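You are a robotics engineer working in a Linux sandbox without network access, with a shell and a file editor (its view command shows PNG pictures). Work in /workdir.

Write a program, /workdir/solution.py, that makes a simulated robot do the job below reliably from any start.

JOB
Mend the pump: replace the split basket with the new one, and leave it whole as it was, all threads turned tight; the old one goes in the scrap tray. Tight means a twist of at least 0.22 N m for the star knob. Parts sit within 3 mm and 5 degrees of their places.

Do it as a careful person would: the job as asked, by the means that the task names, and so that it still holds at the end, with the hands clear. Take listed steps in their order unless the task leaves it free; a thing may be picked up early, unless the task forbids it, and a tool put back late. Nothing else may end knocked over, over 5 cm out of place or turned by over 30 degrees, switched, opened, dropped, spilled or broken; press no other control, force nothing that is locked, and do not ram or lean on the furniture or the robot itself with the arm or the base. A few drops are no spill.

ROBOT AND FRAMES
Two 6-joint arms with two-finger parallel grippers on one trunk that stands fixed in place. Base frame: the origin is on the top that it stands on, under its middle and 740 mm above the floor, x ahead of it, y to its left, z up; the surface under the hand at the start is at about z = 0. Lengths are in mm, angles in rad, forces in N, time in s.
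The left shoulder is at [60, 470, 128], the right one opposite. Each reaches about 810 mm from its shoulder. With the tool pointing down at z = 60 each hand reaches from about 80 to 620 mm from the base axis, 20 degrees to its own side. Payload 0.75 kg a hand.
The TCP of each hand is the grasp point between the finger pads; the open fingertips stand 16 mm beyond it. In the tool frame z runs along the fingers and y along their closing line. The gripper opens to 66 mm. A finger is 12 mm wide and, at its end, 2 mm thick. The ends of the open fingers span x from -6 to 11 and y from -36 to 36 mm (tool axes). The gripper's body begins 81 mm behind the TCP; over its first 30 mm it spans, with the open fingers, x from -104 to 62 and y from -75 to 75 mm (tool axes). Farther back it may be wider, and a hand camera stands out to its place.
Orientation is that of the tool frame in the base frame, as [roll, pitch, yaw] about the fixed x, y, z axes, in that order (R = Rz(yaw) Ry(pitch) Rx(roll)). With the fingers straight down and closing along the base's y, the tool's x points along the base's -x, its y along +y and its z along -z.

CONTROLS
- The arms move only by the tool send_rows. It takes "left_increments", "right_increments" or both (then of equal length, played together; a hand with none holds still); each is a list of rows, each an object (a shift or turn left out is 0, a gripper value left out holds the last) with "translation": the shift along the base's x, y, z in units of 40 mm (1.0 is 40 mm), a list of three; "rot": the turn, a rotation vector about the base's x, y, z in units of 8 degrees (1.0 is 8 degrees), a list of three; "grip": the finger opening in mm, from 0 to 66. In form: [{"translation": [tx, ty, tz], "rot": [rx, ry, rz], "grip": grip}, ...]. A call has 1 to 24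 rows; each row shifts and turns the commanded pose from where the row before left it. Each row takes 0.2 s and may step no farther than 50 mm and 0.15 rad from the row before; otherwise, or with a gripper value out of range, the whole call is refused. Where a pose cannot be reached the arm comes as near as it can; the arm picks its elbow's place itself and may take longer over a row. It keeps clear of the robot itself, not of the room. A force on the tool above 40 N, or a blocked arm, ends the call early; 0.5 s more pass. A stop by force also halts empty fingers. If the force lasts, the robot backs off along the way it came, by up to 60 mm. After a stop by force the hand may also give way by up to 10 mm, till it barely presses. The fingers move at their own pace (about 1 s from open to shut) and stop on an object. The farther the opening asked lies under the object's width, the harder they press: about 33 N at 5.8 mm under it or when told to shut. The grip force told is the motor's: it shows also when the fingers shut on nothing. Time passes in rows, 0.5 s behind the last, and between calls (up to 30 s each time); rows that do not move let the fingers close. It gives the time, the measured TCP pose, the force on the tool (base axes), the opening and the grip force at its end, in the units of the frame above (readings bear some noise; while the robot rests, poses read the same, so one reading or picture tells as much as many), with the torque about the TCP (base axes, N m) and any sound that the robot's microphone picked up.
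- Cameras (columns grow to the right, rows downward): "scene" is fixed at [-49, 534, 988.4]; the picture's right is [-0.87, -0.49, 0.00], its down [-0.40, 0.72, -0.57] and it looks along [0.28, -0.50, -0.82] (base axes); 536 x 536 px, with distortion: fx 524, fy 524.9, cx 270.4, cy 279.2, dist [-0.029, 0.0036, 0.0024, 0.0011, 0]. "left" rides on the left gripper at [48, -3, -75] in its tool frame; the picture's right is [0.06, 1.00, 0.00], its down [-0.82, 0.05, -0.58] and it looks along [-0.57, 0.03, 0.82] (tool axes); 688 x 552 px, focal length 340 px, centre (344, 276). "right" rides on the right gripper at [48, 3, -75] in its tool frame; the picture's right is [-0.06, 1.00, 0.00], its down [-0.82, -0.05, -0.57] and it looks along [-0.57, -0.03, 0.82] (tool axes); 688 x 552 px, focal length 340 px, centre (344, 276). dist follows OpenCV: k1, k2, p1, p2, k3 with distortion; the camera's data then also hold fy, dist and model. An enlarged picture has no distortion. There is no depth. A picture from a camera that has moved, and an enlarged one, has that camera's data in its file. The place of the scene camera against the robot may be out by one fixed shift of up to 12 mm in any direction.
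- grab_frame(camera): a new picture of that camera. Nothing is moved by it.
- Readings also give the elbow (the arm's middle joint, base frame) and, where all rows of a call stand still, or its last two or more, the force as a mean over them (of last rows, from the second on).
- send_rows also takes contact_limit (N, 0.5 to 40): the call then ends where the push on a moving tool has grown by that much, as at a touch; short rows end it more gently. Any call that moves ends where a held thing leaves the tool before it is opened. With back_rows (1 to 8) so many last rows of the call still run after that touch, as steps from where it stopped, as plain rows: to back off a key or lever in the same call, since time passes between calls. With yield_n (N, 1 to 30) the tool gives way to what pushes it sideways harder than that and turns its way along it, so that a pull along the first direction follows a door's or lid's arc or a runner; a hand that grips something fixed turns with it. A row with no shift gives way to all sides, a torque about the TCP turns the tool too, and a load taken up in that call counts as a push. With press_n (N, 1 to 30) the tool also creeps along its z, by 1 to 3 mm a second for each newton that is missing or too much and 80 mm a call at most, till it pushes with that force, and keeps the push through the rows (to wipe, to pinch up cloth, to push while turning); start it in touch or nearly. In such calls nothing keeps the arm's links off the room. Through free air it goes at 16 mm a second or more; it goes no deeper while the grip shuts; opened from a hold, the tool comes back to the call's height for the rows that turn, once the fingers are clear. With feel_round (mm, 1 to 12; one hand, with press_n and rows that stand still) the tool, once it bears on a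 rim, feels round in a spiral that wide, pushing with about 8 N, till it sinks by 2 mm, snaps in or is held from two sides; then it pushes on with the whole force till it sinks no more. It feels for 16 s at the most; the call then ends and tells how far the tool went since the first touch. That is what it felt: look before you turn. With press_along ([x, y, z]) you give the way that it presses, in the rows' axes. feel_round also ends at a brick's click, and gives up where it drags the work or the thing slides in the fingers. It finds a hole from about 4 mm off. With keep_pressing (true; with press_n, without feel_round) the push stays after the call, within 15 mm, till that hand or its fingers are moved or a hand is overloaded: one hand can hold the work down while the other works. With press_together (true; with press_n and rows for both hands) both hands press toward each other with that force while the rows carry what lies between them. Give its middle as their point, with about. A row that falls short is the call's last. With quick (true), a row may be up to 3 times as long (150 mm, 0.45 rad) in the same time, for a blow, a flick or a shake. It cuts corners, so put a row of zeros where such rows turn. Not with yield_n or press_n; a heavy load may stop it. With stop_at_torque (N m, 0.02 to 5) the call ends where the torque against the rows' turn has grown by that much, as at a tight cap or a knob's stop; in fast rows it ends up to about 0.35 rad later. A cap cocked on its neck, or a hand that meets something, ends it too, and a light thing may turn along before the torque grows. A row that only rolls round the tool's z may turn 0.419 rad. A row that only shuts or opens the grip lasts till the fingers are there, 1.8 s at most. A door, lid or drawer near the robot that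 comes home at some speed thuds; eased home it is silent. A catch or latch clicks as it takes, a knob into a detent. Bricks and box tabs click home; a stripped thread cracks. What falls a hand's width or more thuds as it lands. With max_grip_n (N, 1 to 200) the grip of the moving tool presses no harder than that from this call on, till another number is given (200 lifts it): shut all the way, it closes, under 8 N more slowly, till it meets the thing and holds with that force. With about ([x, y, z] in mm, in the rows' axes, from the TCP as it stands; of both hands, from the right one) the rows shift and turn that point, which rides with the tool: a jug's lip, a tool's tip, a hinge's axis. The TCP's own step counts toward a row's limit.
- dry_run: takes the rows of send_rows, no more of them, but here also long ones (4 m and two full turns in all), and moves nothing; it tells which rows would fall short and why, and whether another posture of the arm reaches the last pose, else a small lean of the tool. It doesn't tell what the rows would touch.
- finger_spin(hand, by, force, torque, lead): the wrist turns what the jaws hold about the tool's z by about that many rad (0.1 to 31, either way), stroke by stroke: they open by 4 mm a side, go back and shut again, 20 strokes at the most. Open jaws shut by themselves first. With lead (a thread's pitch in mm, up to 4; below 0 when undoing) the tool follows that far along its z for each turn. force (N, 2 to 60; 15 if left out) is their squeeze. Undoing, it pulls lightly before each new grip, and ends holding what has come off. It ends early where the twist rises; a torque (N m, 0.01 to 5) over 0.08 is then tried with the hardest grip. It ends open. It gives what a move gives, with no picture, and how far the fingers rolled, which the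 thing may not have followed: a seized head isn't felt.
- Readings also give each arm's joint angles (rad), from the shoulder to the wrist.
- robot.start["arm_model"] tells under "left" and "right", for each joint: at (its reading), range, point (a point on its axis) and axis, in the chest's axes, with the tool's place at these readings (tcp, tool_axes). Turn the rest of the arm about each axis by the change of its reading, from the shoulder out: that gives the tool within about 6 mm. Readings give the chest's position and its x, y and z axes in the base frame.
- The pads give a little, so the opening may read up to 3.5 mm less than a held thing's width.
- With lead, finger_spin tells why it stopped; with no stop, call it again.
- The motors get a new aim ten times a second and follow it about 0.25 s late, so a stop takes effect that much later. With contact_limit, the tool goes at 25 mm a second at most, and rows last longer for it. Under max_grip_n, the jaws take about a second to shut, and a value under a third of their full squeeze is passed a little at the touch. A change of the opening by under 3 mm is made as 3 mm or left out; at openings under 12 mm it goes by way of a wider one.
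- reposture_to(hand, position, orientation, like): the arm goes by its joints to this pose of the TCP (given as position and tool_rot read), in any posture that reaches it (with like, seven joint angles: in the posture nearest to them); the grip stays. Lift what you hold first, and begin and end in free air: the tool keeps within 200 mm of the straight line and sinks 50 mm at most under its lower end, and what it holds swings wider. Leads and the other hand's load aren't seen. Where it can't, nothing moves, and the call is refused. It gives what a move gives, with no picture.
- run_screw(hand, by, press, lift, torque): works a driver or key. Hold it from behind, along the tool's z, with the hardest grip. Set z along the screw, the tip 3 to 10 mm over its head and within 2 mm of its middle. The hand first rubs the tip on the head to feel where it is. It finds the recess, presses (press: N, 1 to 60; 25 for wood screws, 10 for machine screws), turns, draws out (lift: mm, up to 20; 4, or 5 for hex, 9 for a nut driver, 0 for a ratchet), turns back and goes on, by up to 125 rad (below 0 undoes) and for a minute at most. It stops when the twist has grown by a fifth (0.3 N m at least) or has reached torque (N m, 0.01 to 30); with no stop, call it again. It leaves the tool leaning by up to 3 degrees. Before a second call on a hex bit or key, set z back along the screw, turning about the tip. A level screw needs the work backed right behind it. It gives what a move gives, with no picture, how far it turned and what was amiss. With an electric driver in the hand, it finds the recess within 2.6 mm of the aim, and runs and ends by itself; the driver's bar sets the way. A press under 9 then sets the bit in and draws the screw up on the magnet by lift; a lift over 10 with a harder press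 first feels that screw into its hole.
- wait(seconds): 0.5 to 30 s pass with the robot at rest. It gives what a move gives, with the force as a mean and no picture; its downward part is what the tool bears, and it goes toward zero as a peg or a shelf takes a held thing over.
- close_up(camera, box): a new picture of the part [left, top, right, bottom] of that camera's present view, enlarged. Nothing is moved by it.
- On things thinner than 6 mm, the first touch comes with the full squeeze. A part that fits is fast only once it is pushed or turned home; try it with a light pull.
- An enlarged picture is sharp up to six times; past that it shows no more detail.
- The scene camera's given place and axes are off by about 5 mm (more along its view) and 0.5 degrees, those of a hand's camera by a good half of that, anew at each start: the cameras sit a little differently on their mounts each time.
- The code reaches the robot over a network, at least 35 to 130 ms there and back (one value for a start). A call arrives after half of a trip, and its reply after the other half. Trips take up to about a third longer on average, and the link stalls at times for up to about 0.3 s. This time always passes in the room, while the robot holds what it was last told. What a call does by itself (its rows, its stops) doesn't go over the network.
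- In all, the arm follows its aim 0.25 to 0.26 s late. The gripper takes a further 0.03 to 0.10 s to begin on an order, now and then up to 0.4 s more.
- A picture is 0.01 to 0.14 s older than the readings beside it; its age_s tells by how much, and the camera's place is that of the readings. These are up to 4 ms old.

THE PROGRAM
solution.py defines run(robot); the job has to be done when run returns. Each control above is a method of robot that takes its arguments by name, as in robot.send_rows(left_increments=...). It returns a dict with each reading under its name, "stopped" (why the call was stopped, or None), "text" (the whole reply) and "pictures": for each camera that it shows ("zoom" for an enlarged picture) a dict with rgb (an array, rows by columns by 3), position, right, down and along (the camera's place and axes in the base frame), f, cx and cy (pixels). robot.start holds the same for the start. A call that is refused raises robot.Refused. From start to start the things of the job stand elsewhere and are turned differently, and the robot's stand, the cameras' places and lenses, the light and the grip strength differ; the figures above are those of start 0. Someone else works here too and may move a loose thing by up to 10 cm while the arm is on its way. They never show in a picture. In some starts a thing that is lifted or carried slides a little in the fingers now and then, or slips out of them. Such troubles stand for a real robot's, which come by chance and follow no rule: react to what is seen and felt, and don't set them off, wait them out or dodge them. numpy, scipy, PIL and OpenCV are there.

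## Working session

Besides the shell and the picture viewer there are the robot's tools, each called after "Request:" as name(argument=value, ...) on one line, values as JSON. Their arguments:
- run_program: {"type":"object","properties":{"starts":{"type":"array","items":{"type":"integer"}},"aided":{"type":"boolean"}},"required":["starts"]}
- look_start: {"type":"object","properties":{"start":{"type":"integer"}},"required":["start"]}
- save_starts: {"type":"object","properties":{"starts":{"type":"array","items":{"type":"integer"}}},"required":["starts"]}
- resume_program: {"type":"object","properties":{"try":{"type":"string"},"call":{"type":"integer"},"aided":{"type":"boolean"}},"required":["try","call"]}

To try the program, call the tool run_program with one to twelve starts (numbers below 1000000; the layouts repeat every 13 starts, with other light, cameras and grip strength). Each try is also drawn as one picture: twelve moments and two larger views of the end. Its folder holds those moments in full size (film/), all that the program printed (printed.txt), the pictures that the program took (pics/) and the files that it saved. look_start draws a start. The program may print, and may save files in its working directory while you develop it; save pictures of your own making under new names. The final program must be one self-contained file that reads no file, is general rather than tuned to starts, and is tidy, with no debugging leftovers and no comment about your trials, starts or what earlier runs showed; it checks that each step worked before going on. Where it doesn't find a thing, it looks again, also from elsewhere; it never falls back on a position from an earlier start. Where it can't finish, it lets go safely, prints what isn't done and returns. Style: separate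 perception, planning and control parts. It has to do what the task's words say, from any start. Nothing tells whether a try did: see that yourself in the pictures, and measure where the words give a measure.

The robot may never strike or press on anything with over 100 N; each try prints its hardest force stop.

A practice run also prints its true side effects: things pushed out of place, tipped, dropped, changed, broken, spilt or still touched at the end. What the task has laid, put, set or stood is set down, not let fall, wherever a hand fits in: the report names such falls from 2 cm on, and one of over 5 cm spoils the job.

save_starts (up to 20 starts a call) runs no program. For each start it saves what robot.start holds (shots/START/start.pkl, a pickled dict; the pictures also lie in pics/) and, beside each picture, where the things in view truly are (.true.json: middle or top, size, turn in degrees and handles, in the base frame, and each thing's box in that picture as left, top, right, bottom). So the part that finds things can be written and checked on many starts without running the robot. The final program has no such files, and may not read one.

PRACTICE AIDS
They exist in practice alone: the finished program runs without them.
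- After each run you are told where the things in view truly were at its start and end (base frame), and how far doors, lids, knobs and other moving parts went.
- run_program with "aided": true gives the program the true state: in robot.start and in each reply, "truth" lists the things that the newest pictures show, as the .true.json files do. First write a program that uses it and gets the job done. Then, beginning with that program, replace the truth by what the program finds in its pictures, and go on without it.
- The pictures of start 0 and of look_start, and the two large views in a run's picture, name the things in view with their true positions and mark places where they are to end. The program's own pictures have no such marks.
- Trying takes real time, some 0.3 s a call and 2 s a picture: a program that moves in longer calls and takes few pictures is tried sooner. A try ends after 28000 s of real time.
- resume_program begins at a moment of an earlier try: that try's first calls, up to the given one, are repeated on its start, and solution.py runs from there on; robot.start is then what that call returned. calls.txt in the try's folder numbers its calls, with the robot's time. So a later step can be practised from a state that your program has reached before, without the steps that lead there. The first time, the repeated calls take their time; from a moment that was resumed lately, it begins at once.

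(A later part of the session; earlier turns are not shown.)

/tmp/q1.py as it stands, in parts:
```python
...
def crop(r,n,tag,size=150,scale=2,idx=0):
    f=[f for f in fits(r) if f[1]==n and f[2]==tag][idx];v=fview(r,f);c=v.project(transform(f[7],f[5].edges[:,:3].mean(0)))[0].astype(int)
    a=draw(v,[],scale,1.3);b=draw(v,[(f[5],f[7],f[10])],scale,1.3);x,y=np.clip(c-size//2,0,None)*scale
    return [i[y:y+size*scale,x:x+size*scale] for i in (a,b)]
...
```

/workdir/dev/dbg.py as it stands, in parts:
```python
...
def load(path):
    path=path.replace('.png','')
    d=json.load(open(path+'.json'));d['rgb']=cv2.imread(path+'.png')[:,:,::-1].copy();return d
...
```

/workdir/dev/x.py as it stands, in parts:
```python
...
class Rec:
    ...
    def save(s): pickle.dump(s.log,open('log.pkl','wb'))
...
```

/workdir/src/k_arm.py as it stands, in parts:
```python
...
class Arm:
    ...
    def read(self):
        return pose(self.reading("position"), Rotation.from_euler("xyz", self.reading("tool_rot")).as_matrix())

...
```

```bash
cd /workdir && cat > dev/byaw4.py <<'E'
import pickle,sys,glob,re,numpy as np
for d in sorted(sum([glob.glob(f'runs/{p}_*') for p in sys.argv[1:]],[])):
    try: log=pickle.load(open(d+'/log.pkl','rb'))
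    except Exception: continue
    notes=open(d+'/notes.txt').read()
    c=[int(a) for a in re.findall(r'^ *(\d+) +===== .*? t ',notes,re.M)]
    if len(c)<10: continue
    st={int(a):b for a,b in re.findall(r'^ *(\d+) +(stroke .*)$',notes,re.M)}
    last=None
    for n,name,args,rep in log:
        if n<=c[6]: continue
        T={t['name']:t for t in rep.get('truth',[]) or []}
        if 'new basket' in T and 'pool pump' in T:
            b,p=T['new basket'],T['pool pump']
            cur=(b['yaw']-p['yaw'],n,b['centre'],p['centre'],p['yaw'])
            if last is not None:
                dy=(cur[0]-last[0]+90)%180-90
                if abs(dy)>=2: print(d[5:],'k1' if n<c[9] else 'k2',last[1],n,int(dy),last[2],b['centre'],last[3],p['centre'],last[4],p['yaw'],'|',st.get(n,'-')[:140])
            last=cur
E
python3 dev/byaw4.py 034 039 040 041 042 044 046; python3 - <<'E'
import pickle
log=pickle.load(open('/workdir/runs/046_start246/log.pkl','rb'))
print(log[400][3]['truth'])
E
```

```text
034_start143 k1 472 473 7 [256.0, -7.0, 117.0] [255.0, -9.0, 117.0] [240.0, -79.0, 117.0] [240.0, -79.0, 117.0] -102.0 -102.0 | -
034_start146 k1 557 558 6 [211.0, -37.0, 117.0] [209.0, -39.0, 117.0] [200.0, -111.0, 117.0] [200.0, -111.0, 117.0] -98.0 -98.0 | -
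034_start151 k1 510 511 2 [260.0, 3.0, 117.0] [261.0, 2.0, 117.0] [261.0, -71.0, 117.0] [261.0, -71.0, 117.0] -90.0 -90.0 | -
039_start173 k2 604 605 2 [224.0, -46.0, 117.0] [226.0, -46.0, 117.0] [235.0, -119.0, 117.0] [235.0, -119.0, 117.0] -82.0 -82.0 | -
039_start174 k1 510 511 2 [183.0, -24.0, 117.0] [183.0, -26.0, 117.0] [192.0, -97.0, 117.0] [192.0, -97.0, 117.0] -84.0 -84.0 | -
039_start177 k1 472 473 2 [262.0, 3.0, 117.0] [263.0, 2.0, 117.0] [262.0, -71.0, 117.0] [262.0, -71.0, 117.0] -90.0 -90.0 | stroke 0.79 -> 1.56 False z227.3 p [341.1   1.6 254.2] [0.3 0.3 1.4 0.3 0.2 0. ] F [1.4, 3.1, 3.0] tw 0.02 w 38.8 9.2
039_start177 k1 502 503 -4 [263.0, 2.0, 117.0] [262.0, 3.0, 117.0] [262.0, -71.0, 117.0] [262.0, -71.0, 117.0] -90.0 -90.0 | stroke 0.79 -> 1.57 False z223.8 p [340.8   1.5 252. ] [-0.  -0.1  2.6  0.1  0.  -0. ] F [3.0, 2.9, -0.4] tw 0.06 w 38.0 9.1
039_start177 k2 559 560 30 [262.0, 3.0, 117.0] [262.0, 3.0, 117.0] [262.0, -71.0, 117.0] [262.0, -71.0, 117.0] -90.0 -90.0 | stroke 1.40 -> 2.79 False z229.8 p [174.6   4.1 257.9] [-0.5  0.   2.  -0.   0.1  0. ] F [1.2, -7.4, 7.8] tw 0.06 w 38.4 10.0
039_start177 k2 593 594 -8 [262.0, 3.0, 117.0] [262.0, 3.0, 117.0] [262.0, -71.0, 117.0] [262.0, -71.0, 117.0] -90.0 -90.0 | -
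040_start186 k1 527 528 -9 [226.0, -45.0, 117.0] [226.0, -46.0, 117.0] [236.0, -118.0, 117.0] [236.0, -118.0, 117.0] -82.0 -82.0 | stroke 0.96 -> 1.92 False z224.3 p [317.5 -37.2 246.9] [ 0.9 -0.  -3.3 -0.4  0.  -0. ] F [0.9, -0.7, -1.7] tw 0.00 w 38.1 10.6
040_start192 k1 425 426 -6 [204.0, -82.0, 117.0] [205.0, -84.0, 117.0] [237.0, -148.0, 117.0] [237.0, -148.0, 117.0] -63.0 -63.0 | -
041_start197 k2 648 699 3 [389.0, -85.0, 117.0] [389.0, -86.0, 117.0] [329.0, -127.0, 117.0] [329.0, -126.0, 117.0] -146.0 -146.0 | -
041_start198 k1 519 520 5 [211.0, -38.0, 117.0] [209.0, -38.0, 117.0] [200.0, -111.0, 117.0] [200.0, -111.0, 117.0] -98.0 -98.0 | -
041_start199 k1 438 439 4 [226.0, -45.0, 117.0] [226.0, -46.0, 117.0] [236.0, -118.0, 117.0] [236.0, -118.0, 117.0] -82.0 -82.0 | stroke 0.87 -> 1.75 False z228.0 p [311.3 -36.1 255.7] [ 0.2 -0.2  1.8 -0.7  0.  -0. ] F [2.2, 0.8, -0.7] tw 0.04 w 38.8 9.7
042_start198 k1 549 550 -5 [209.0, -37.0, 117.0] [209.0, -38.0, 117.0] [200.0, -110.0, 117.0] [200.0, -110.0, 117.0] -97.0 -97.0 | stroke 1.40 -> 2.80 False z225.9 p [285.7 -43.1 254.2] [ 0.5 -0.2  2.3  0.2 -0.3 -0. ] F [-0.2, -1.0, -0.9] tw -0.01 w 38.0 9.5
042_start198 k1 577 578 19 [209.0, -39.0, 117.0] [210.0, -38.0, 117.0] [200.0, -110.0, 117.0] [200.0, -110.0, 117.0] -97.0 -97.0 | -
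042_start210 k1 655 656 -5 [388.0, -84.0, 117.0] [389.0, -85.0, 117.0] [328.0, -126.0, 117.0] [328.0, -126.0, 117.0] -146.0 -146.0 | stroke 1.13 -> 1.02 True z223.0 p [ 442.2 -160.7  252.4] [ 0.1 -0.3  3.5  0.1 -0.8  0. ] F [-0.4, 0.3, 0.4] tw -0.14 w 39.0 10.6
042_start210 k2 733 781 30 [389.0, -85.0, 117.0] [388.0, -85.0, 117.0] [328.0, -126.0, 117.0] [328.0, -126.0, 117.0] -146.0 -146.0 | -
042_start211 k1 366 367 -2 [208.0, -37.0, 117.0] [208.0, -39.0, 117.0] [199.0, -111.0, 117.0] [199.0, -111.0, 117.0] -97.0 -97.0 | -
042_start216 k2 721 722 6 [260.0, 2.0, 117.0] [259.0, 2.0, 117.0] [260.0, -71.0, 117.0] [260.0, -71.0, 117.0] -90.0 -90.0 | -
044_start224 k1 482 483 -6 [209.0, -38.0, 117.0] [208.0, -38.0, 117.0] [199.0, -111.0, 117.0] [199.0, -111.0, 117.0] -97.0 -97.0 | -
044_start226 k1 524 525 -3 [183.0, -24.0, 117.0] [185.0, -24.0, 117.0] [191.0, -97.0, 117.0] [191.0, -97.0, 117.0] -85.0 -85.0 | stroke 1.05 -> 2.09 False z224.1 p [264.3 -17.3 253.6] [-0.2 -0.1  0.5  0.1 -0.4 -0. ] F [1.3, 2.8, 5.4] tw -0.04 w 38.2 8.2
044_start226 k1 535 536 2 [185.0, -24.0, 117.0] [184.0, -24.0, 117.0] [191.0, -97.0, 117.0] [191.0, -97.0, 117.0] -85.0 -85.0 | stroke 1.05 -> 1.79 True z223.0 p [266.2 -17.1 249.2] [ 1.4  0.4 -2.7 -0.1 -0.3  0. ] F [0.8, 4.1, 6.3] tw -0.19 w 38.0 12.3
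044_start227 k1 493 494 4 [266.0, -31.0, 117.0] [267.0, -31.0, 117.0] [273.0, -103.0, 117.0] [273.0, -103.0, 117.0] -85.0 -85.0 | stroke 0.79 -> 1.57 False z223.5 p [348.2 -23.8 255.1] [-0.9 -0.   3.1  0.2 -0.1 -0. ] F [-1.2, -4.7, -7.3] tw 0.02 w 38.2 7.0
044_start231 k1 443 444 -2 [205.0, -82.0, 117.0] [203.0, -83.0, 117.0] [237.0, -148.0, 117.0] [237.0, -148.0, 117.0] -63.0 -63.0 | -
046_start246 k1 397 398 4 [170.0, 132.0, 117.0] [170.0, 132.0, 117.0] [179.0, 61.0, 117.0] [179.0, 61.0, 117.0] -83.0 -83.0 | stroke 2.60 -> 5.18 False z229.4 p [255.3 147.6 257. ] [ 0.2  0.5 -1.4 -0.  -0.1 -0. ] F [1.0, -4.1, 0.0] tw 0.04 w 38.0 7.4
046_start249 k1 543 544 5 [389.0, -84.0, 117.0] [388.0, -85.0, 117.0] [328.0, -125.0, 117.0] [328.0, -125.0, 117.0] -146.0 -146.0 | -
[{'name': 'pool pump', 'centre': [179.0, 61.0, 117.0], 'size': [324.0, 192.0, 233.0], 'yaw': -83.0, 'tilt': 0, 'foot_top_z': [0.0, 233.0]}, {'name': 'new basket', 'centre': [170.0, 132.0, 117.0], 'size': [102.0, 102.0, 127.0], 'yaw': -78.0, 'tilt': 0, 'foot_top_z': [53.0, 180.0]}, {'name': 'strainer lid', 'centre': [170.0, 132.0, 184.0], 'size': [132.0, 132.0, 51.0], 'yaw': -83.0, 'tilt': 0, 'foot_top_z': [158.0, 209.0]}, {'name': 'clamp bar', 'centre': [169.0, 133.0, 216.0], 'size': [200.0, 26.0, 14.0], 'yaw': 8.0, 'tilt': 0, 'foot_top_z': [209.0, 223.0]}, {'name': 'star knob', 'centre': [257.0, 376.0, 15.0], 'size': [40.0, 40.0, 29.0], 'yaw': 82.0, 'tilt': 0, 'foot_top_z': [0.0, 29.0]}, {'name': 'star knob', 'centre': [253.0, 144.0, 243.0], 'size': [40.0, 40.0, 29.0], 'yaw': 20.0, 'tilt': 0, 'foot_top_z': [228.0, 257.0]}, {'name': 'split basket', 'centre': [387.0, 287.0, 68.0], 'size': [102.0, 102.0, 127.0], 'yaw': -89.0, 'tilt': 0, 'foot_top_z': [4.0, 131.0]}, {'name': 'scrap tray', 'centre': [400.0, 285.0,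 18.0], 'size': [160.0, 160.0, 35.0], 'yaw': -90.0, 'tilt': 0, 'foot_top_z': [0.0, 35.0]}]
```

```bash
cd /workdir && cat tools/mont.py; P=runs/047_start264/pics; ls $P | grep png | sed -n '62,84p' | tr '\n' ' '; python3 tools/mont.py /tmp/m1.png 3 0.7 $P/440_right.png $P/454_right.png $P/482_right.png $P/503_right.png $P/522_right.png $P/538_right.png $P/553_right.png $P/570_right.png $P/617_right.png
```

```text
import sys
from PIL import Image
def mont(files,out,cols=3,scale=1.0):
    ims=[Image.open(f).convert('RGB') for f in files]
    ims=[i.resize((int(i.width*scale),int(i.height*scale)),Image.LANCZOS) for i in ims]
    w=max(i.width for i in ims);h=max(i.height for i in ims)
    rows=(len(ims)+cols-1)//cols
    W=Image.new('RGB',(w*min(cols,len(ims)),h*rows))
    for j,i in enumerate(ims): W.paste(i,((j%cols)*w,(j//cols)*h))
    W.save(out)
if __name__=='__main__':
    mont(sys.argv[4:],sys.argv[1],int(sys.argv[2]),float(sys.argv[3]))
306_left.png 316_left.png 318_left.png 319_scene.png 322_right.png 324_right.png 327_right.png 332_right.png 336_scene.png 337_right.png 339_right.png 353_right.png 354_scene.png 356_right.png 358_right.png 361_right.png 366_right.png 368_scene.png 369_right.png 371_right.png 383_right.png 384_scene.png 386_right.png 
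```

View /tmp/m1.png

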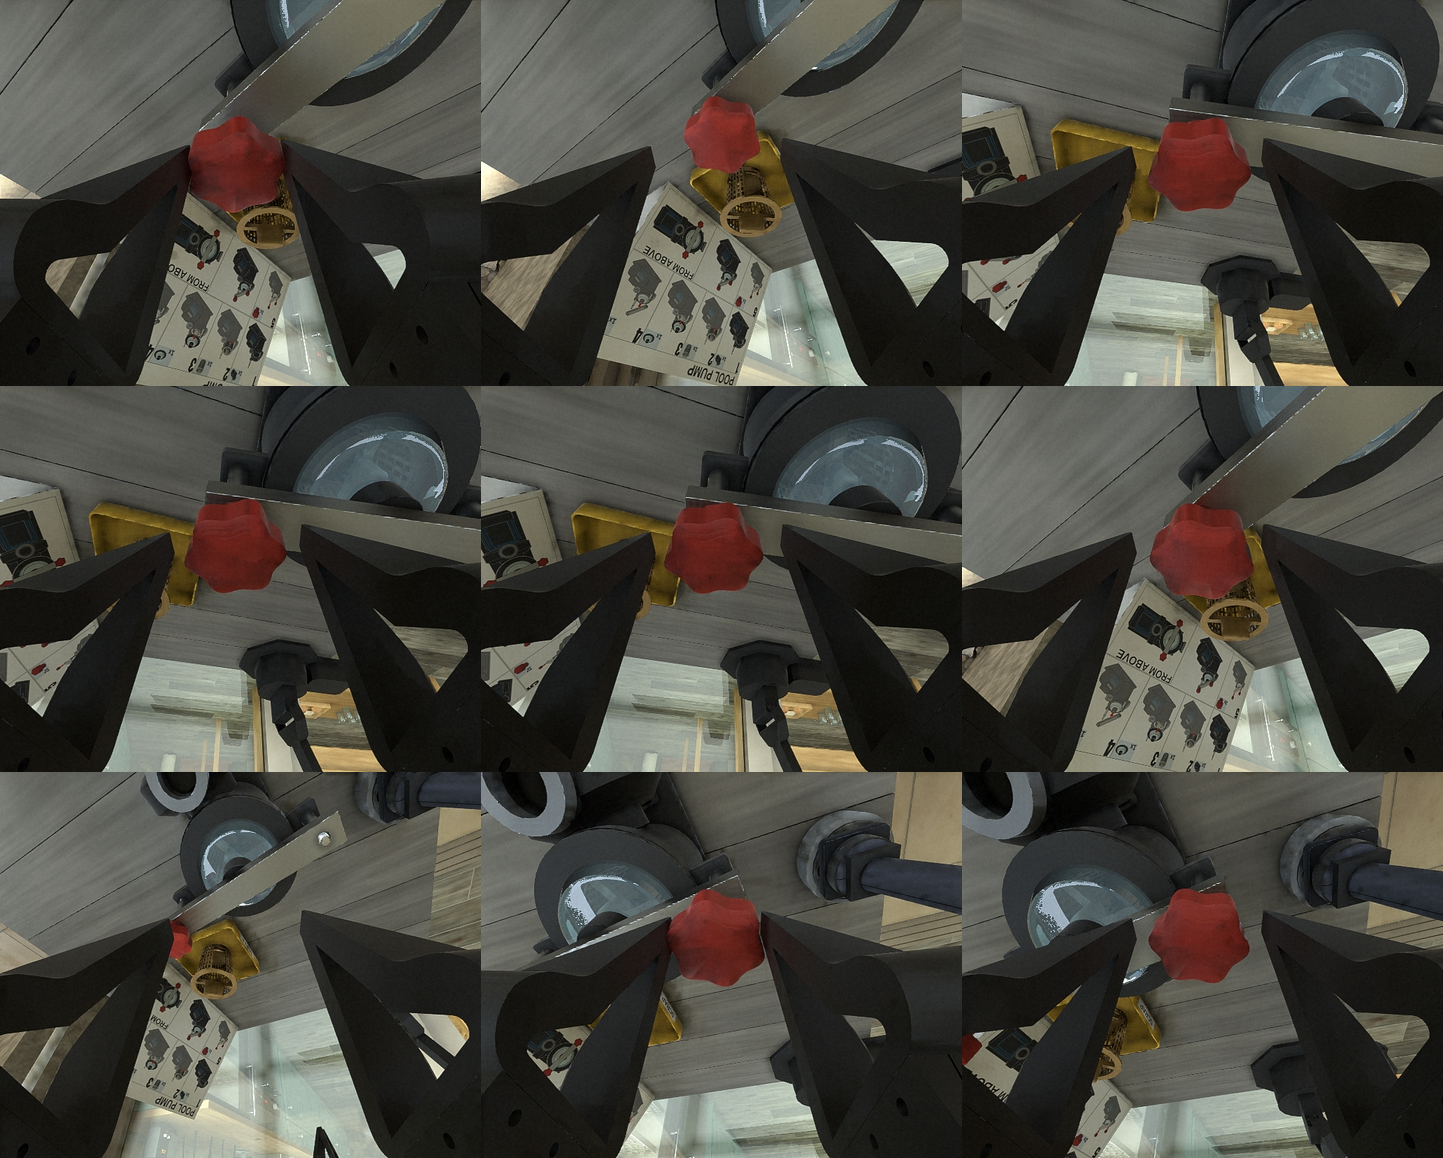

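```bash
cd /workdir && python3 - <<'E'
from PIL import Image,ImageOps
P='runs/047_start264/pics/'
import json
items=[('482',(400,50,660,200)),('503',(400,50,660,200)),('522',(400,50,660,200)),('553',(230,30,430,190)),('570',(90,110,290,260)),('617',(80,110,280,260))]
W=Image.new('RGB',(1500,900))
for j,(n,b) in enumerate(items):
    im=Image.open(P+n+'_right.png').convert('RGB').crop(b)
    s=min(500/im.width,450/im.height)
    im=ImageOps.autocontrast(im.resize((int(im.width*s),int(im.height*s)),Image.LANCZOS),cutoff=1)
    W.paste(im,((j%3)*500,(j//3)*450))
W.save('/tmp/m2.png')
E
python3 - <<'E'
import pickle,re,numpy as np
for run,n0 in [('034_start143',473),('034_start146',558),('040_start192',426),('041_start198',520),('042_start198',578),('042_start216',722),('044_start224',483),('046_start249',544),('039_start177',594)]:
    log=pickle.load(open(f'/workdir/runs/{run}/log.pkl','rb'))
    print(run)
    for n,name,args,rep in log:
        if n0-2<=n<=n0+1:
            side='left' if 'left_increments' in args or args.get('hand')=='left' or args.get('camera')=='left' else 'right'
            rows=args.get(side+'_increments',[])
            T={t['name']:t for t in rep.get('truth',[]) or []}
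            b=T.get('new basket',{});k=[t for t in rep.get('truth',[]) if t['name']=='star knob' and t['centre'][2]>200]
            print('  ',n,name,len(rows),[r['grip'] for r in rows if 'grip' in r],{k:v for k,v in args.items() if 'incr' not in k},rep.get('t'),rep.get(side+'_force'),rep.get(side+'_gripper_width'),b.get('yaw'),b.get('tilt'),[(t['centre'][2],t['yaw']) for t in k],T.get('strainer lid',{}).get('yaw'))
E
```

```text
034_start143
   471 send_rows 19 [55.5] {} 1086.7 [2.5, 3.5, 1.8] 55.4 78.0 0 [(242.0, 29.0)] -125.0
   472 send_rows 19 [0.0] {'max_grip_n': 12, 'stop_at_torque': 0.14} 1092.3 [0.3, 3.1, 6.7] 38.1 78.0 0 [(241.0, -62.0)] -125.0
   473 send_rows 19 [55.5] {} 1098.2 [-0.7, -0.4, 0.0] 55.1 85.0 0 [(241.0, -62.0)] -125.0
   474 send_rows 5 [] {} 1099.7 [1.6, 2.0, 0.8] 55.1 85.0 0 [(241.0, -62.0)] -125.0
034_start146
   556 send_rows 5 [] {} 1440.3 [-2.1, -3.9, -3.3] 56.1 82.0 0 [(238.0, 128.0)] 102.0
   557 send_rows 5 [] {} 1442.0 [0.3, -0.9, -0.8] 56.1 82.0 0 [(238.0, 128.0)] 102.0
   558 send_rows 24 [0.0] {'max_grip_n': 12, 'stop_at_torque': 0.14} 1452.2 [-4.7, -9.6, -0.1] 38.1 88.0 0 [(238.0, -19.0)] 102.0
   559 send_rows 6 [] {'max_grip_n': 12, 'stop_at_torque': 0.14} 1454.1 [-0.4, -2.5, -0.3] 38.1 88.0 0 [(238.0, -33.0)] 102.0
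040_start192
   424 send_rows 5 [] {} 896.0 [3.7, 6.6, 4.0] 55.0 117.0 0 [(239.0, 148.0)] -56.0
   425 send_rows 5 [] {} 897.7 [2.8, 5.5, 3.9] 55.0 117.0 0 [(239.0, 148.0)] -56.0
   426 send_rows 24 [0.0] {'max_grip_n': 12, 'stop_at_torque': 0.14} 905.3 [-3.5, -7.9, -0.3] 38.9 111.0 0 [(239.0, 2.0)] -56.0
   427 send_rows 6 [] {'max_grip_n': 12, 'stop_at_torque': 0.14} 907.4 [3.0, 3.8, 6.9] 38.9 111.0 0 [(239.0, -11.0)] -56.0
041_start198
   518 send_rows 6 [] {} 1328.0 [-0.6, -1.9, -0.8] 55.5 82.0 0 [(244.0, 90.0)] -97.0
   519 send_rows 5 [] {} 1329.6 [-0.6, -0.6, -1.5] 55.5 82.0 0 [(244.0, 90.0)] -97.0
   520 send_rows 24 [0.0] {'max_grip_n': 12, 'stop_at_torque': 0.14} 1339.5 [-2.7, -6.7, 0.2] 38.2 87.0 0 [(244.0, -54.0)] -97.0
   521 send_rows 6 [] {'max_grip_n': 12, 'stop_at_torque': 0.14} 1341.3 [-1.7, -5.8, -8.3] 38.0 87.0 0 [(244.0, -66.0)] -97.0
042_start198
   576 send_rows 7 [] {} 1624.3 [3.2, 4.8, 3.5] 55.0 79.0 0 [(238.0, 173.0)] -97.0
   577 grab_frame 0 [] {'camera': 'right'} None None None 79.0 0 [(238.0, 173.0)] -97.0
   578 send_rows 24 [0.0] {'max_grip_n': 12, 'stop_at_torque': 0.14} 1631.6 [-3.6, -8.8, -0.7] 39.0 98.0 0 [(238.0, 27.0)] -97.0
   579 send_rows 6 [] {'max_grip_n': 12, 'stop_at_torque': 0.14} 1633.6 [0.8, 1.9, -0.1] 39.0 98.0 0 [(238.0, 14.0)] -97.0
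042_start216
   720 send_rows 3 [] {} 1968.1 [1.6, 2.0, -0.4] 55.1 -90.0 0 [(239.0, -115.0), (237.0, 67.0)] -90.0
   721 send_rows 5 [] {} 1969.6 [1.8, 4.4, 2.1] 55.1 -90.0 0 [(239.0, -115.0), (237.0, 67.0)] -90.0
   722 send_rows 24 [0.0] {'max_grip_n': 12, 'stop_at_torque': 0.14} 1977.0 [-0.4, -9.6, -0.4] 38.2 -84.0 0 [(238.0, 106.0), (237.0, 67.0)] -90.0
   723 send_rows 3 [] {'max_grip_n': 12, 'stop_at_torque': 0.14} 1978.2 [0.1, -4.5, -0.4] 38.2 -84.0 0 [(238.0, 106.0), (237.0, 67.0)] -90.0
044_start224
   481 send_rows 6 [] {} 1020.8 [1.8, 4.0, 2.4] 55.2 83.0 0 [(242.0, 26.0)] -98.0
   482 send_rows 5 [] {} 1022.4 [2.9, 3.7, 3.4] 55.2 83.0 0 [(242.0, 26.0)] -98.0
   483 send_rows 24 [0.0] {'max_grip_n': 8, 'stop_at_torque': 0.14} 1028.8 [-6.0, -12.5, -3.3] 38.1 77.0 0 [(241.0, -110.0)] -98.0
   484 send_rows 6 [] {'max_grip_n': 8, 'stop_at_torque': 0.14} 1030.5 [2.3, 5.7, 6.1] 38.1 77.0 0 [(241.0, -123.0)] -98.0
046_start249
   542 send_rows 24 [55.5] {} 1348.4 [-6.4, -4.1, -3.5] 55.2 34.0 0 [(239.0, 80.0)] -145.0
   543 send_rows 2 [] {} 1349.3 [-1.6, -0.4, -1.1] 55.2 34.0 0 [(239.0, 80.0)] -145.0
   544 send_rows 24 [0.0] {'max_grip_n': 8, 'stop_at_torque': 0.14} 1357.1 [-5.6, -6.1, -0.9] 38.1 39.0 0 [(239.0, -42.0)] -145.0
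   545 send_rows 2 [] {'max_grip_n': 8, 'stop_at_torque': 0.14} 1358.0 [-4.6, -4.3, -3.6] 38.1 39.0 0 [(239.0, -42.0)] -145.0
039_start177
   592 send_rows 6 [] {} 1499.6 [1.2, -7.0, 3.9] 56.0 -63.0 0 [(241.0, -100.0), (237.0, -106.0)] 130.0
   593 send_rows 5 [] {} 1501.3 [-0.8, 4.9, -2.8] 56.0 -63.0 0 [(241.0, -100.0), (237.0, -106.0)] 130.0
   594 send_rows 24 [0.0] {'max_grip_n': 12, 'stop_at_torque': 0.14} 1510.1 [-4.3, 9.8, 0.2] 38.0 -71.0 0 [(240.0, 114.0), (237.0, -106.0)] 130.0
   595 send_rows 6 [] {'max_grip_n': 12, 'stop_at_torque': 0.14} 1511.9 [-1.7, 5.8, 0.0] 38.0 -71.0 0 [(240.0, 101.0), (237.0, -106.0)] 130.0
```

View /tmp/m2.png

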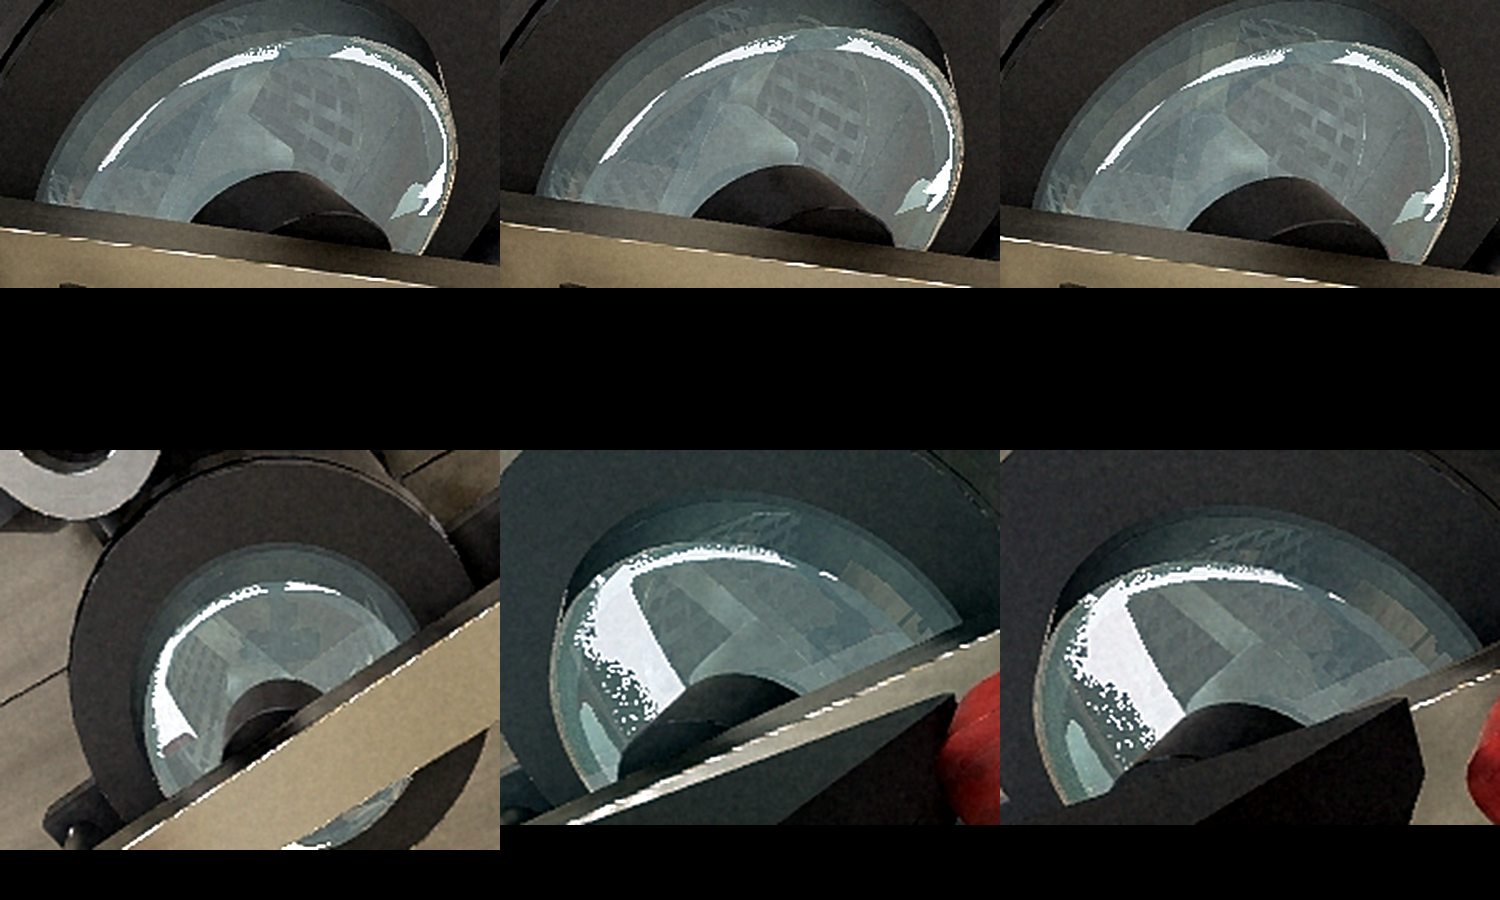

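```bash
cd /workdir
cat > dev/rp.py <<'E'
import pickle,numpy as np
def state(r,side):
    T={t['name']:t for t in r.get('truth',[]) or []}
    f=lambda k:(T[k]['centre'],T[k]['yaw'],T[k].get('tilt')) if k in T else None
    kn=[(t['centre'],t['yaw']) for t in r.get('truth',[]) if t['name']=='star knob']
    print(r.get('t'),r.get(side+'_position'),r.get(side+'_force'),r.get(side+'_gripper_width'),'B',f('new basket'),'P',f('pool pump'),'L',f('strainer lid'),kn, r.get('sound'),r.get('stopped'))
def load(run): return {n:(name,args,rep) for n,name,args,rep in pickle.load(open(f'/workdir/runs/{run}/log.pkl','rb'))}
E
cat dev/rp.py - > solution.py <<'E'
def run(robot):
    L=load('039_start177'); name,args,rep=L[560]
    side='left' if 'left_increments' in args else 'right'
    state(robot.start,side)
    r=robot.send_rows(**args); state(r,side); state(rep,side); print(r['text'])
    for row in args[side+'_increments']: print({k:np.round(v,2).tolist() for k,v in row.items()})
E
```

```text
(no output)
```

Request:
resume_program(try="039_start177", call=559, aided=true)

```text
start 177: the program ran to its end; ended at 1373 s after 1 calls; force stops 0; side effects: pump knob is still touched; picture: runs/048_start177/film.png
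truly, at the start (base frame, mm): pool pump middle [261.0, -70.0, 117.0], turned -90.0 degrees; new basket middle [76.0, -212.0, 64.0], turned 17.0 degrees; strainer lid middle [261.0, 3.0, 184.0], turned -90.0 degrees; clamp bar middle [261.0, 3.0, 216.0], turned 0.0 degrees; star knob middle [177.0, 3.0, 237.0], turned -90.0 degrees; star knob middle [345.0, 3.0, 237.0], turned -90.0 degrees; split basket middle [261.0, 3.0, 117.0], turned -90.0 degrees; scrap tray top [250.0, 235.0, 4.0], turned -90.0 degrees; leaflet middle [463.0, 339.0, 133.0], turned -87.0 degrees; garden sliding door middle [417.0, 813.0, 394.0], slid to 1250.0 (shut 0.0, open 1250.0); scrap tray middle [250.0, 235.0, 18.0], turned -90.0 degrees
truly, at the end (base frame, mm): pool pump middle [262.0, -71.0, 117.0], turned -90.0 degrees; new basket middle [262.0, 3.0, 117.0], turned -93.0 degrees; strainer lid middle [263.0, 2.0, 184.0], turned 130.0 degrees; clamp bar middle [262.0, 2.0, 216.0], turned 0.0 degrees; star knob middle [178.0, 3.0, 244.0], turned 134.0 degrees; star knob middle [346.0, 2.0, 237.0], turned -106.0 degrees; split basket middle [238.0, 232.0, 68.0], turned -53.0 degrees; scrap tray top [250.0, 235.0, 4.0], turned -90.0 degrees; scrap tray middle [250.0, 235.0, 18.0], turned -90.0 degrees
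truly, parts that move: garden sliding door slides from 0 (shut) to 1250 (open) mm: 1250 at the start, 1250 to 1250 on the way, 1250 at the end
1371.3 [179.7, 9.4, 258.8] [-3.5, 7.5, 0.0] 38.4 B ([262.0, 3.0, 117.0], -93.0, 0) P ([262.0, -71.0, 117.0], -90.0, 0) L ([263.0, 2.0, 184.0], 130.0, 0) [([178.0, 3.0, 244.0], 147.0), ([346.0, 2.0, 237.0], -106.0)] None None
1373.1 [179.8, 9.5, 258.9] [2.5, -6.9, 7.8] 38.4 B ([262.0, 3.0, 117.0], -93.0, 0) P ([262.0, -71.0, 117.0], -90.0, 0) L ([263.0, 2.0, 184.0], 130.0, 0) [([178.0, 3.0, 244.0], 134.0), ([346.0, 2.0, 237.0], -106.0)] None None
1373.1 [179.8, 9.4, 258.5] [1.2, -7.4, 7.8] 38.4 B ([262.0, 3.0, 117.0], -63.0, 0) P ([262.0, -71.0, 117.0], -90.0, 0) L ([263.0, 2.0, 184.0], 130.0, 0) [([178.0, 3.0, 244.0], 134.0), ([346.0, 2.0, 237.0], -106.0)] None None
t: 1373.1
left_position: [179.8, 9.5, 258.9]
left_tool_rot: [-3.103, 0.131, 0.475]
left_force: [2.5, -6.9, 7.8]
left_torque: [0.22, 0.05, 0.02]
left_gripper_width: 38.4
left_finger_force: 9.7
left_joint angles: [1.26, 0.485, 0.0, 0.777, 0.143, 1.894, -1.367]
left_elbow: [119.1, 286.2, 366.0]
right_position: [302.8, -470.7, 347.2]
right_tool_rot: [-3.136, 0.108, -3.14]
right_force: [-0.7, -0.3, 0.3]
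right_torque: [0.0, 0.02, 0.01]
right_gripper_width: 55.5
right_finger_force: 0.0
right_joint angles: [0.002, -0.377, 0.0, 1.548, -0.007, 1.864, -0.002]
right_elbow: [4.8, -469.9, 428.9]
left joints allow a turn about the tool's z of: [1.571, -4.363]
chest position: [0.0, 0.1, 127.9]
chest axes: [[1.0, 0.0, 0.0], [0.0, 1.0, 0.0], [0.0, 0.0, 1.0]]
{'translation': [0.0, 0.0, 0.0], 'rot': [-0.04, -0.01, -0.57]}
{'translation': [-0.01, 0.0, 0.0], 'rot': [-0.04, -0.01, -0.55]}
{'translation': [0.01, 0.0, 0.0], 'rot': [-0.04, -0.01, -0.53]}
{'translation': [0.0, 0.0, 0.0], 'rot': [0.0, 0.0, 0.0]}
{'translation': [0.0, 0.0, 0.0], 'rot': [0.0, 0.0, 0.0]}
{'translation': [-0.04, 0.05, 0.15], 'rot': [-0.09, -0.05, 0.0]}
```

```bash
cd /workdir && cat > dev/lyaw.py <<'E'
import pickle,sys,glob,re,numpy as np
for d in sorted(sum([glob.glob(f'runs/{p}_*') for p in sys.argv[1:]],[])):
    try: log=pickle.load(open(d+'/log.pkl','rb'))
    except Exception: continue
    notes=open(d+'/notes.txt').read()
    c=[int(a) for a in re.findall(r'^ *(\d+) +===== .*? t ',notes,re.M)]
    if len(c)<10: continue
    def rel(cmax,key):
        r=None
        for n,name,args,rep in log:
            if n>cmax: break
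            T={t['name']:t for t in rep.get('truth',[]) or []}
            if key in T and 'pool pump' in T:
                b,p=T[key],T['pool pump'];a=np.radians(p['yaw']);dv=np.array(b['centre'][:2])-p['centre'][:2]
                r=(int((b['yaw']-p['yaw']+180)%360-180),np.round([dv@[np.cos(a),np.sin(a)]+73,dv@[-np.sin(a),np.cos(a)]],0).astype(int).tolist())
        return r
    print(d[5:],'lid: old',rel(1,'strainer lid'),rel(c[2],'strainer lid'),rel(c[3],'strainer lid'),'new',rel(c[7],'strainer lid'),rel(c[8],'strainer lid'),rel(c[9],'strainer lid'),rel(9999,'strainer lid'),'| bask',rel(c[6],'new basket')[1],rel(9999,'new basket')[1])
E
python3 dev/lyaw.py 041 042 044 046
```

```text
041_start193 lid: old (0, [0, -1]) (0, [-1, 0]) (0, [-1, 0]) new (0, [0, -1]) (0, [0, -1]) (0, [1, -1]) (0, [1, 0]) | bask [0, 1] [0, 1]
041_start196 lid: old (0, [0, 1]) (0, [0, 1]) (0, [0, 1]) new (-1, [2, 1]) (-1, [2, 1]) (-1, [1, 0]) (-1, [1, 0]) | bask [1, 1] [1, 0]
041_start197 lid: old (0, [0, 0]) (0, [0, 0]) (0, [0, 0]) new (1, [0, -1]) (1, [0, -1]) (1, [0, -1]) (1, [1, -1]) | bask [1, -2] [1, 0]
041_start198 lid: old (0, [0, 0]) (0, [-1, 0]) (0, [0, 0]) new (1, [0, 0]) (1, [0, 0]) (1, [0, 0]) (1, [0, 0]) | bask [-1, 1] [-1, -1]
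041_start199 lid: old (0, [0, 0]) (0, [0, 1]) (0, [0, 1]) new (1, [1, 0]) (1, [1, 0]) (1, [1, 0]) (1, [0, -1]) | bask [-1, 0] [0, -1]
041_start200 lid: old (0, [0, -1]) (0, [0, -1]) (0, [0, -1]) new (0, [1, -1]) (0, [1, -1]) (0, [1, -1]) (0, [1, 0]) | bask [-1, -1] [0, 1]
041_start201 lid: old (0, [0, -1]) (0, [1, 1]) (0, [1, 1]) new (-4, [1, 1]) (-4, [1, 1]) (-5, [0, 0]) (-5, [0, 1]) | bask [0, 1] [0, 1]
041_start202 lid: old (0, [1, 1]) (0, [1, 1]) (0, [1, 1]) new (0, [0, -1]) (0, [0, -1]) (0, [0, -1]) (0, [0, -1]) | bask [0, -1] [0, -1]
041_start203 lid: old (0, [0, 0]) (0, [0, 1]) (0, [0, 1]) new (-1, [0, 2]) (-1, [0, 2]) (0, [-1, 0]) (-1, [0, 1]) | bask [-1, 1] [-1, 0]
041_start204 lid: old (0, [0, 1]) (0, [0, 1]) (0, [0, 1]) new (-1, [1, 1]) (-1, [1, 1]) (-1, [0, 1]) (0, [0, 0]) | bask [0, 1] [-1, -1]
041_start205 lid: old (0, [0, 0]) (0, [-1, 1]) (0, [-1, 1]) new (0, [0, 1]) (0, [0, 1]) (0, [0, 1]) (0, [1, 1]) | bask [0, 1] [0, 1]
041_start206 lid: old (0, [0, -1]) (0, [-1, 0]) (0, [-1, 0]) new (0, [1, -1]) (0, [1, -1]) (0, [2, -1]) (0, [1, -1]) | bask [-1, 0] [-1, 0]
042_start198 lid: old (0, [0, 0]) (0, [0, 0]) (0, [0, 0]) new (1, [0, -1]) (1, [0, -1]) (1, [1, -2]) (1, [-1, -1]) | bask [-1, 0] [0, 0]
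042_start207 lid: old (0, [0, 0]) (0, [0, 0]) (0, [0, 0]) new (0, [0, 0]) (0, [0, 0]) (0, [1, 1]) (1, [1, 0]) | bask [1, 0] [2, -1]
042_start208 lid: old (0, [0, 0]) (0, [0, 0]) (0, [0, 0]) new (0, [-1, 1]) (0, [-1, 1]) (0, [-1, 1]) (0, [-1, 0]) | bask [-1, 1] [0, 1]
042_start209 lid: old (0, [0, 1]) (0, [0, 1]) (0, [0, 1]) new (-1, [0, 1]) (-1, [0, 1]) (0, [0, -1]) (0, [0, 0]) | bask [1, 0] [1, -1]
042_start210 lid: old (0, [0, 0]) (0, [0, 0]) (-1, [1, 0]) new (0, [1, 0]) (0, [1, 0]) (1, [0, 0]) (1, [1, -1]) | bask [1, -1] [0, 0]
042_start211 lid: old (0, [0, 0]) (0, [-1, 0]) (0, [-1, 0]) new (-7, [0, -1]) (-6, [1, -1]) (-5, [0, -1]) (-6, [1, -1]) | bask [-2, 0] [1, 0]
042_start212 lid: old (0, [0, 0]) (0, [0, 0]) (0, [0, 0]) new (0, [0, 0]) (0, [0, 0]) (0, [0, 0]) (0, [-1, 1]) | bask [-1, 0] [-2, 1]
042_start214 lid: old (0, [0, -1]) (0, [0, -1]) (0, [0, -1]) new (0, [-1, -1]) (0, [-1, -1]) (0, [-1, -1]) (-1, [0, 0]) | bask [1, -1] [0, -1]
042_start215 lid: old (0, [1, 1]) (0, [0, 0]) (0, [0, 0]) new (0, [0, 0]) (0, [0, 0]) (0, [-1, 1]) (0, [0, 0]) | bask [0, 0] [0, 0]
042_start216 lid: old (0, [0, 0]) (0, [0, 0]) (0, [0, 0]) new (0, [-1, 1]) (0, [-1, 1]) (0, [-1, 0]) (0, [-1, 0]) | bask [-1, 1] [0, -1]
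042_start219 lid: old (0, [0, -1]) (0, [-1, 0]) (0, [-1, 0]) new (0, [1, 0]) (0, [1, 0]) (0, [1, 0]) (0, [2, 1]) | bask [0, -1] [0, 1]
044_start220 lid: old (0, [0, 0]) (0, [0, 0]) (0, [0, 0]) new (0, [1, -1]) (0, [1, -1]) (0, [1, 0]) (0, [1, 0]) | bask [1, 0] [2, 1]
044_start221 lid: old (0, [0, 0]) (0, [0, 0]) (0, [0, 0]) new (0, [0, -1]) (0, [0, -1]) (0, [0, -1]) (0, [0, -1]) | bask [-1, 0] [0, -1]
044_start222 lid: old (0, [0, 1]) (0, [0, -1]) (0, [0, -1]) new (0, [0, -1]) (0, [0, -1]) (0, [1, -1]) (0, [0, -1]) | bask [2, -1] [1, 0]
044_start223 lid: old (0, [0, 0]) (0, [0, 0]) (0, [0, 0]) new (1, [-1, -1]) (1, [-1, -1]) (1, [-1, -1]) (1, [0, -1]) | bask [0, 0] [0, -1]
044_start224 lid: old (0, [0, 0]) (0, [-1, 0]) (0, [-1, 0]) new (-1, [-1, 1]) (-1, [-1, 1]) (-1, [-1, 1]) (-1, [-1, 1]) | bask [-2, 1] [1, -1]
044_start225 lid: old (0, [0, 0]) (0, [0, 0]) (0, [0, 0]) new (0, [-1, 0]) (0, [-1, 0]) (0, [-1, 0]) (0, [-1, 1]) | bask [-1, 1] [-1, 1]
044_start226 lid: old (0, [0, -1]) (0, [0, -1]) (0, [0, -1]) new (-134, [0, -1]) (-134, [0, -1]) (-134, [0, -1]) (-134, [0, 1]) | bask [0, -2] [1, 1]
044_start227 lid: old (0, [0, -1]) (0, [0, 1]) (0, [0, 1]) new (-1, [1, 1]) (-1, [1, 1]) (0, [2, -1]) (-1, [1, 1]) | bask [1, 1] [1, 2]
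044_start228 lid: old (0, [1, 1]) (0, [0, 0]) (0, [0, 0]) new (0, [-1, -1]) (0, [-1, -1]) (0, [0, 0]) (0, [-1, -1]) | bask [0, 0] [0, 0]
044_start229 lid: old (0, [0, 0]) (0, [0, 0]) (0, [0, 0]) new (4, [0, 0]) (4, [0, 0]) (4, [0, -1]) (4, [0, -1]) | bask [0, 0] [-1, 0]
044_start230 lid: old (0, [0, 1]) (0, [0, 1]) (0, [0, 1]) new (-40, [0, 1]) (-40, [0, 1]) (-40, [0, 1]) (-39, [0, -1]) | bask [-1, 1] [-1, -1]
044_start231 lid: old (0, [0, 0]) (0, [0, 0]) (0, [0, 0]) new (0, [0, 0]) (0, [0, 0]) (0, [0, 0]) (0, [-1, 1]) | bask [0, 1] [-1, 0]
046_start236 lid: old (0, [0, 0]) (0, [0, 0]) (0, [0, 0]) new (-2, [0, 0]) (-2, [0, 0]) (-2, [-1, -1]) (-2, [0, 0]) | bask [0, -1] [1, -2]
046_start244 lid: old (0, [0, 0]) (0, [0, 0]) (0, [0, 0]) new (0, [0, 0]) (0, [0, 0]) (0, [-1, 1]) (1, [0, 0]) | bask [-1, 1] [0, 0]
046_start245 lid: old (0, [0, -1]) (0, [0, -1]) (0, [0, -1]) new (0, [1, -1]) (0, [1, -1]) (0, [2, -1]) (0, [1, 0]) | bask [-1, -1] [-1, 1]
046_start246 lid: old (0, [0, 0]) (0, [0, 0]) (0, [0, 0]) new (0, [1, 0]) (0, [1, 0]) (0, [1, 0]) (0, [0, 0]) | bask [1, 0] [0, 0]
046_start247 lid: old (0, [0, 0]) (0, [0, 0]) (0, [0, 0]) new (1, [-1, 0]) (1, [-1, 0]) (1, [-1, 1]) (1, [0, 0]) | bask [-1, 0] [-1, -1]
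046_start248 lid: old (0, [0, 1]) (0, [0, 1]) (0, [0, 1]) new (-1, [0, 0]) (-1, [0, 0]) (0, [0, 0]) (-1, [0, 0]) | bask [1, 1] [1, 0]
046_start249 lid: old (0, [0, 0]) (0, [0, 0]) (0, [2, 0]) new (1, [0, 0]) (1, [0, 0]) (1, [0, 0]) (1, [0, 0]) | bask [-1, -1] [2, 0]
046_start250 lid: old (0, [0, 0]) (0, [-1, 0]) (0, [-1, 0]) new (0, [0, -1]) (0, [0, -1]) (0, [1, 0]) (0, [1, -1]) | bask [-1, -1] [-1, 0]
046_start251 lid: old (0, [0, 0]) (0, [0, 0]) (0, [0, 0]) new (2, [-1, 0]) (2, [-1, 0]) (2, [-1, 0]) (2, [-1, 0]) | bask [-1, 0] [-1, 0]
046_start252 lid: old (0, [0, -1]) (0, [0, 0]) (0, [0, 0]) new (0, [0, 0]) (0, [0, 0]) (0, [0, -1]) (0, [0, 1]) | bask [0, -1] [-1, 1]
046_start253 lid: old (0, [0, -1]) (0, [0, -1]) (0, [0, -1]) new (0, [1, -1]) (0, [1, -1]) (0, [1, 0]) (-1, [1, 1]) | bask [-1, 0] [0, 1]
046_start254 lid: old (0, [1, 1]) (0, [1, 1]) (0, [1, 1]) new (0, [0, -1]) (0, [0, -1]) (0, [0, -1]) (1, [0, -1]) | bask [1, 1] [1, 1]
```

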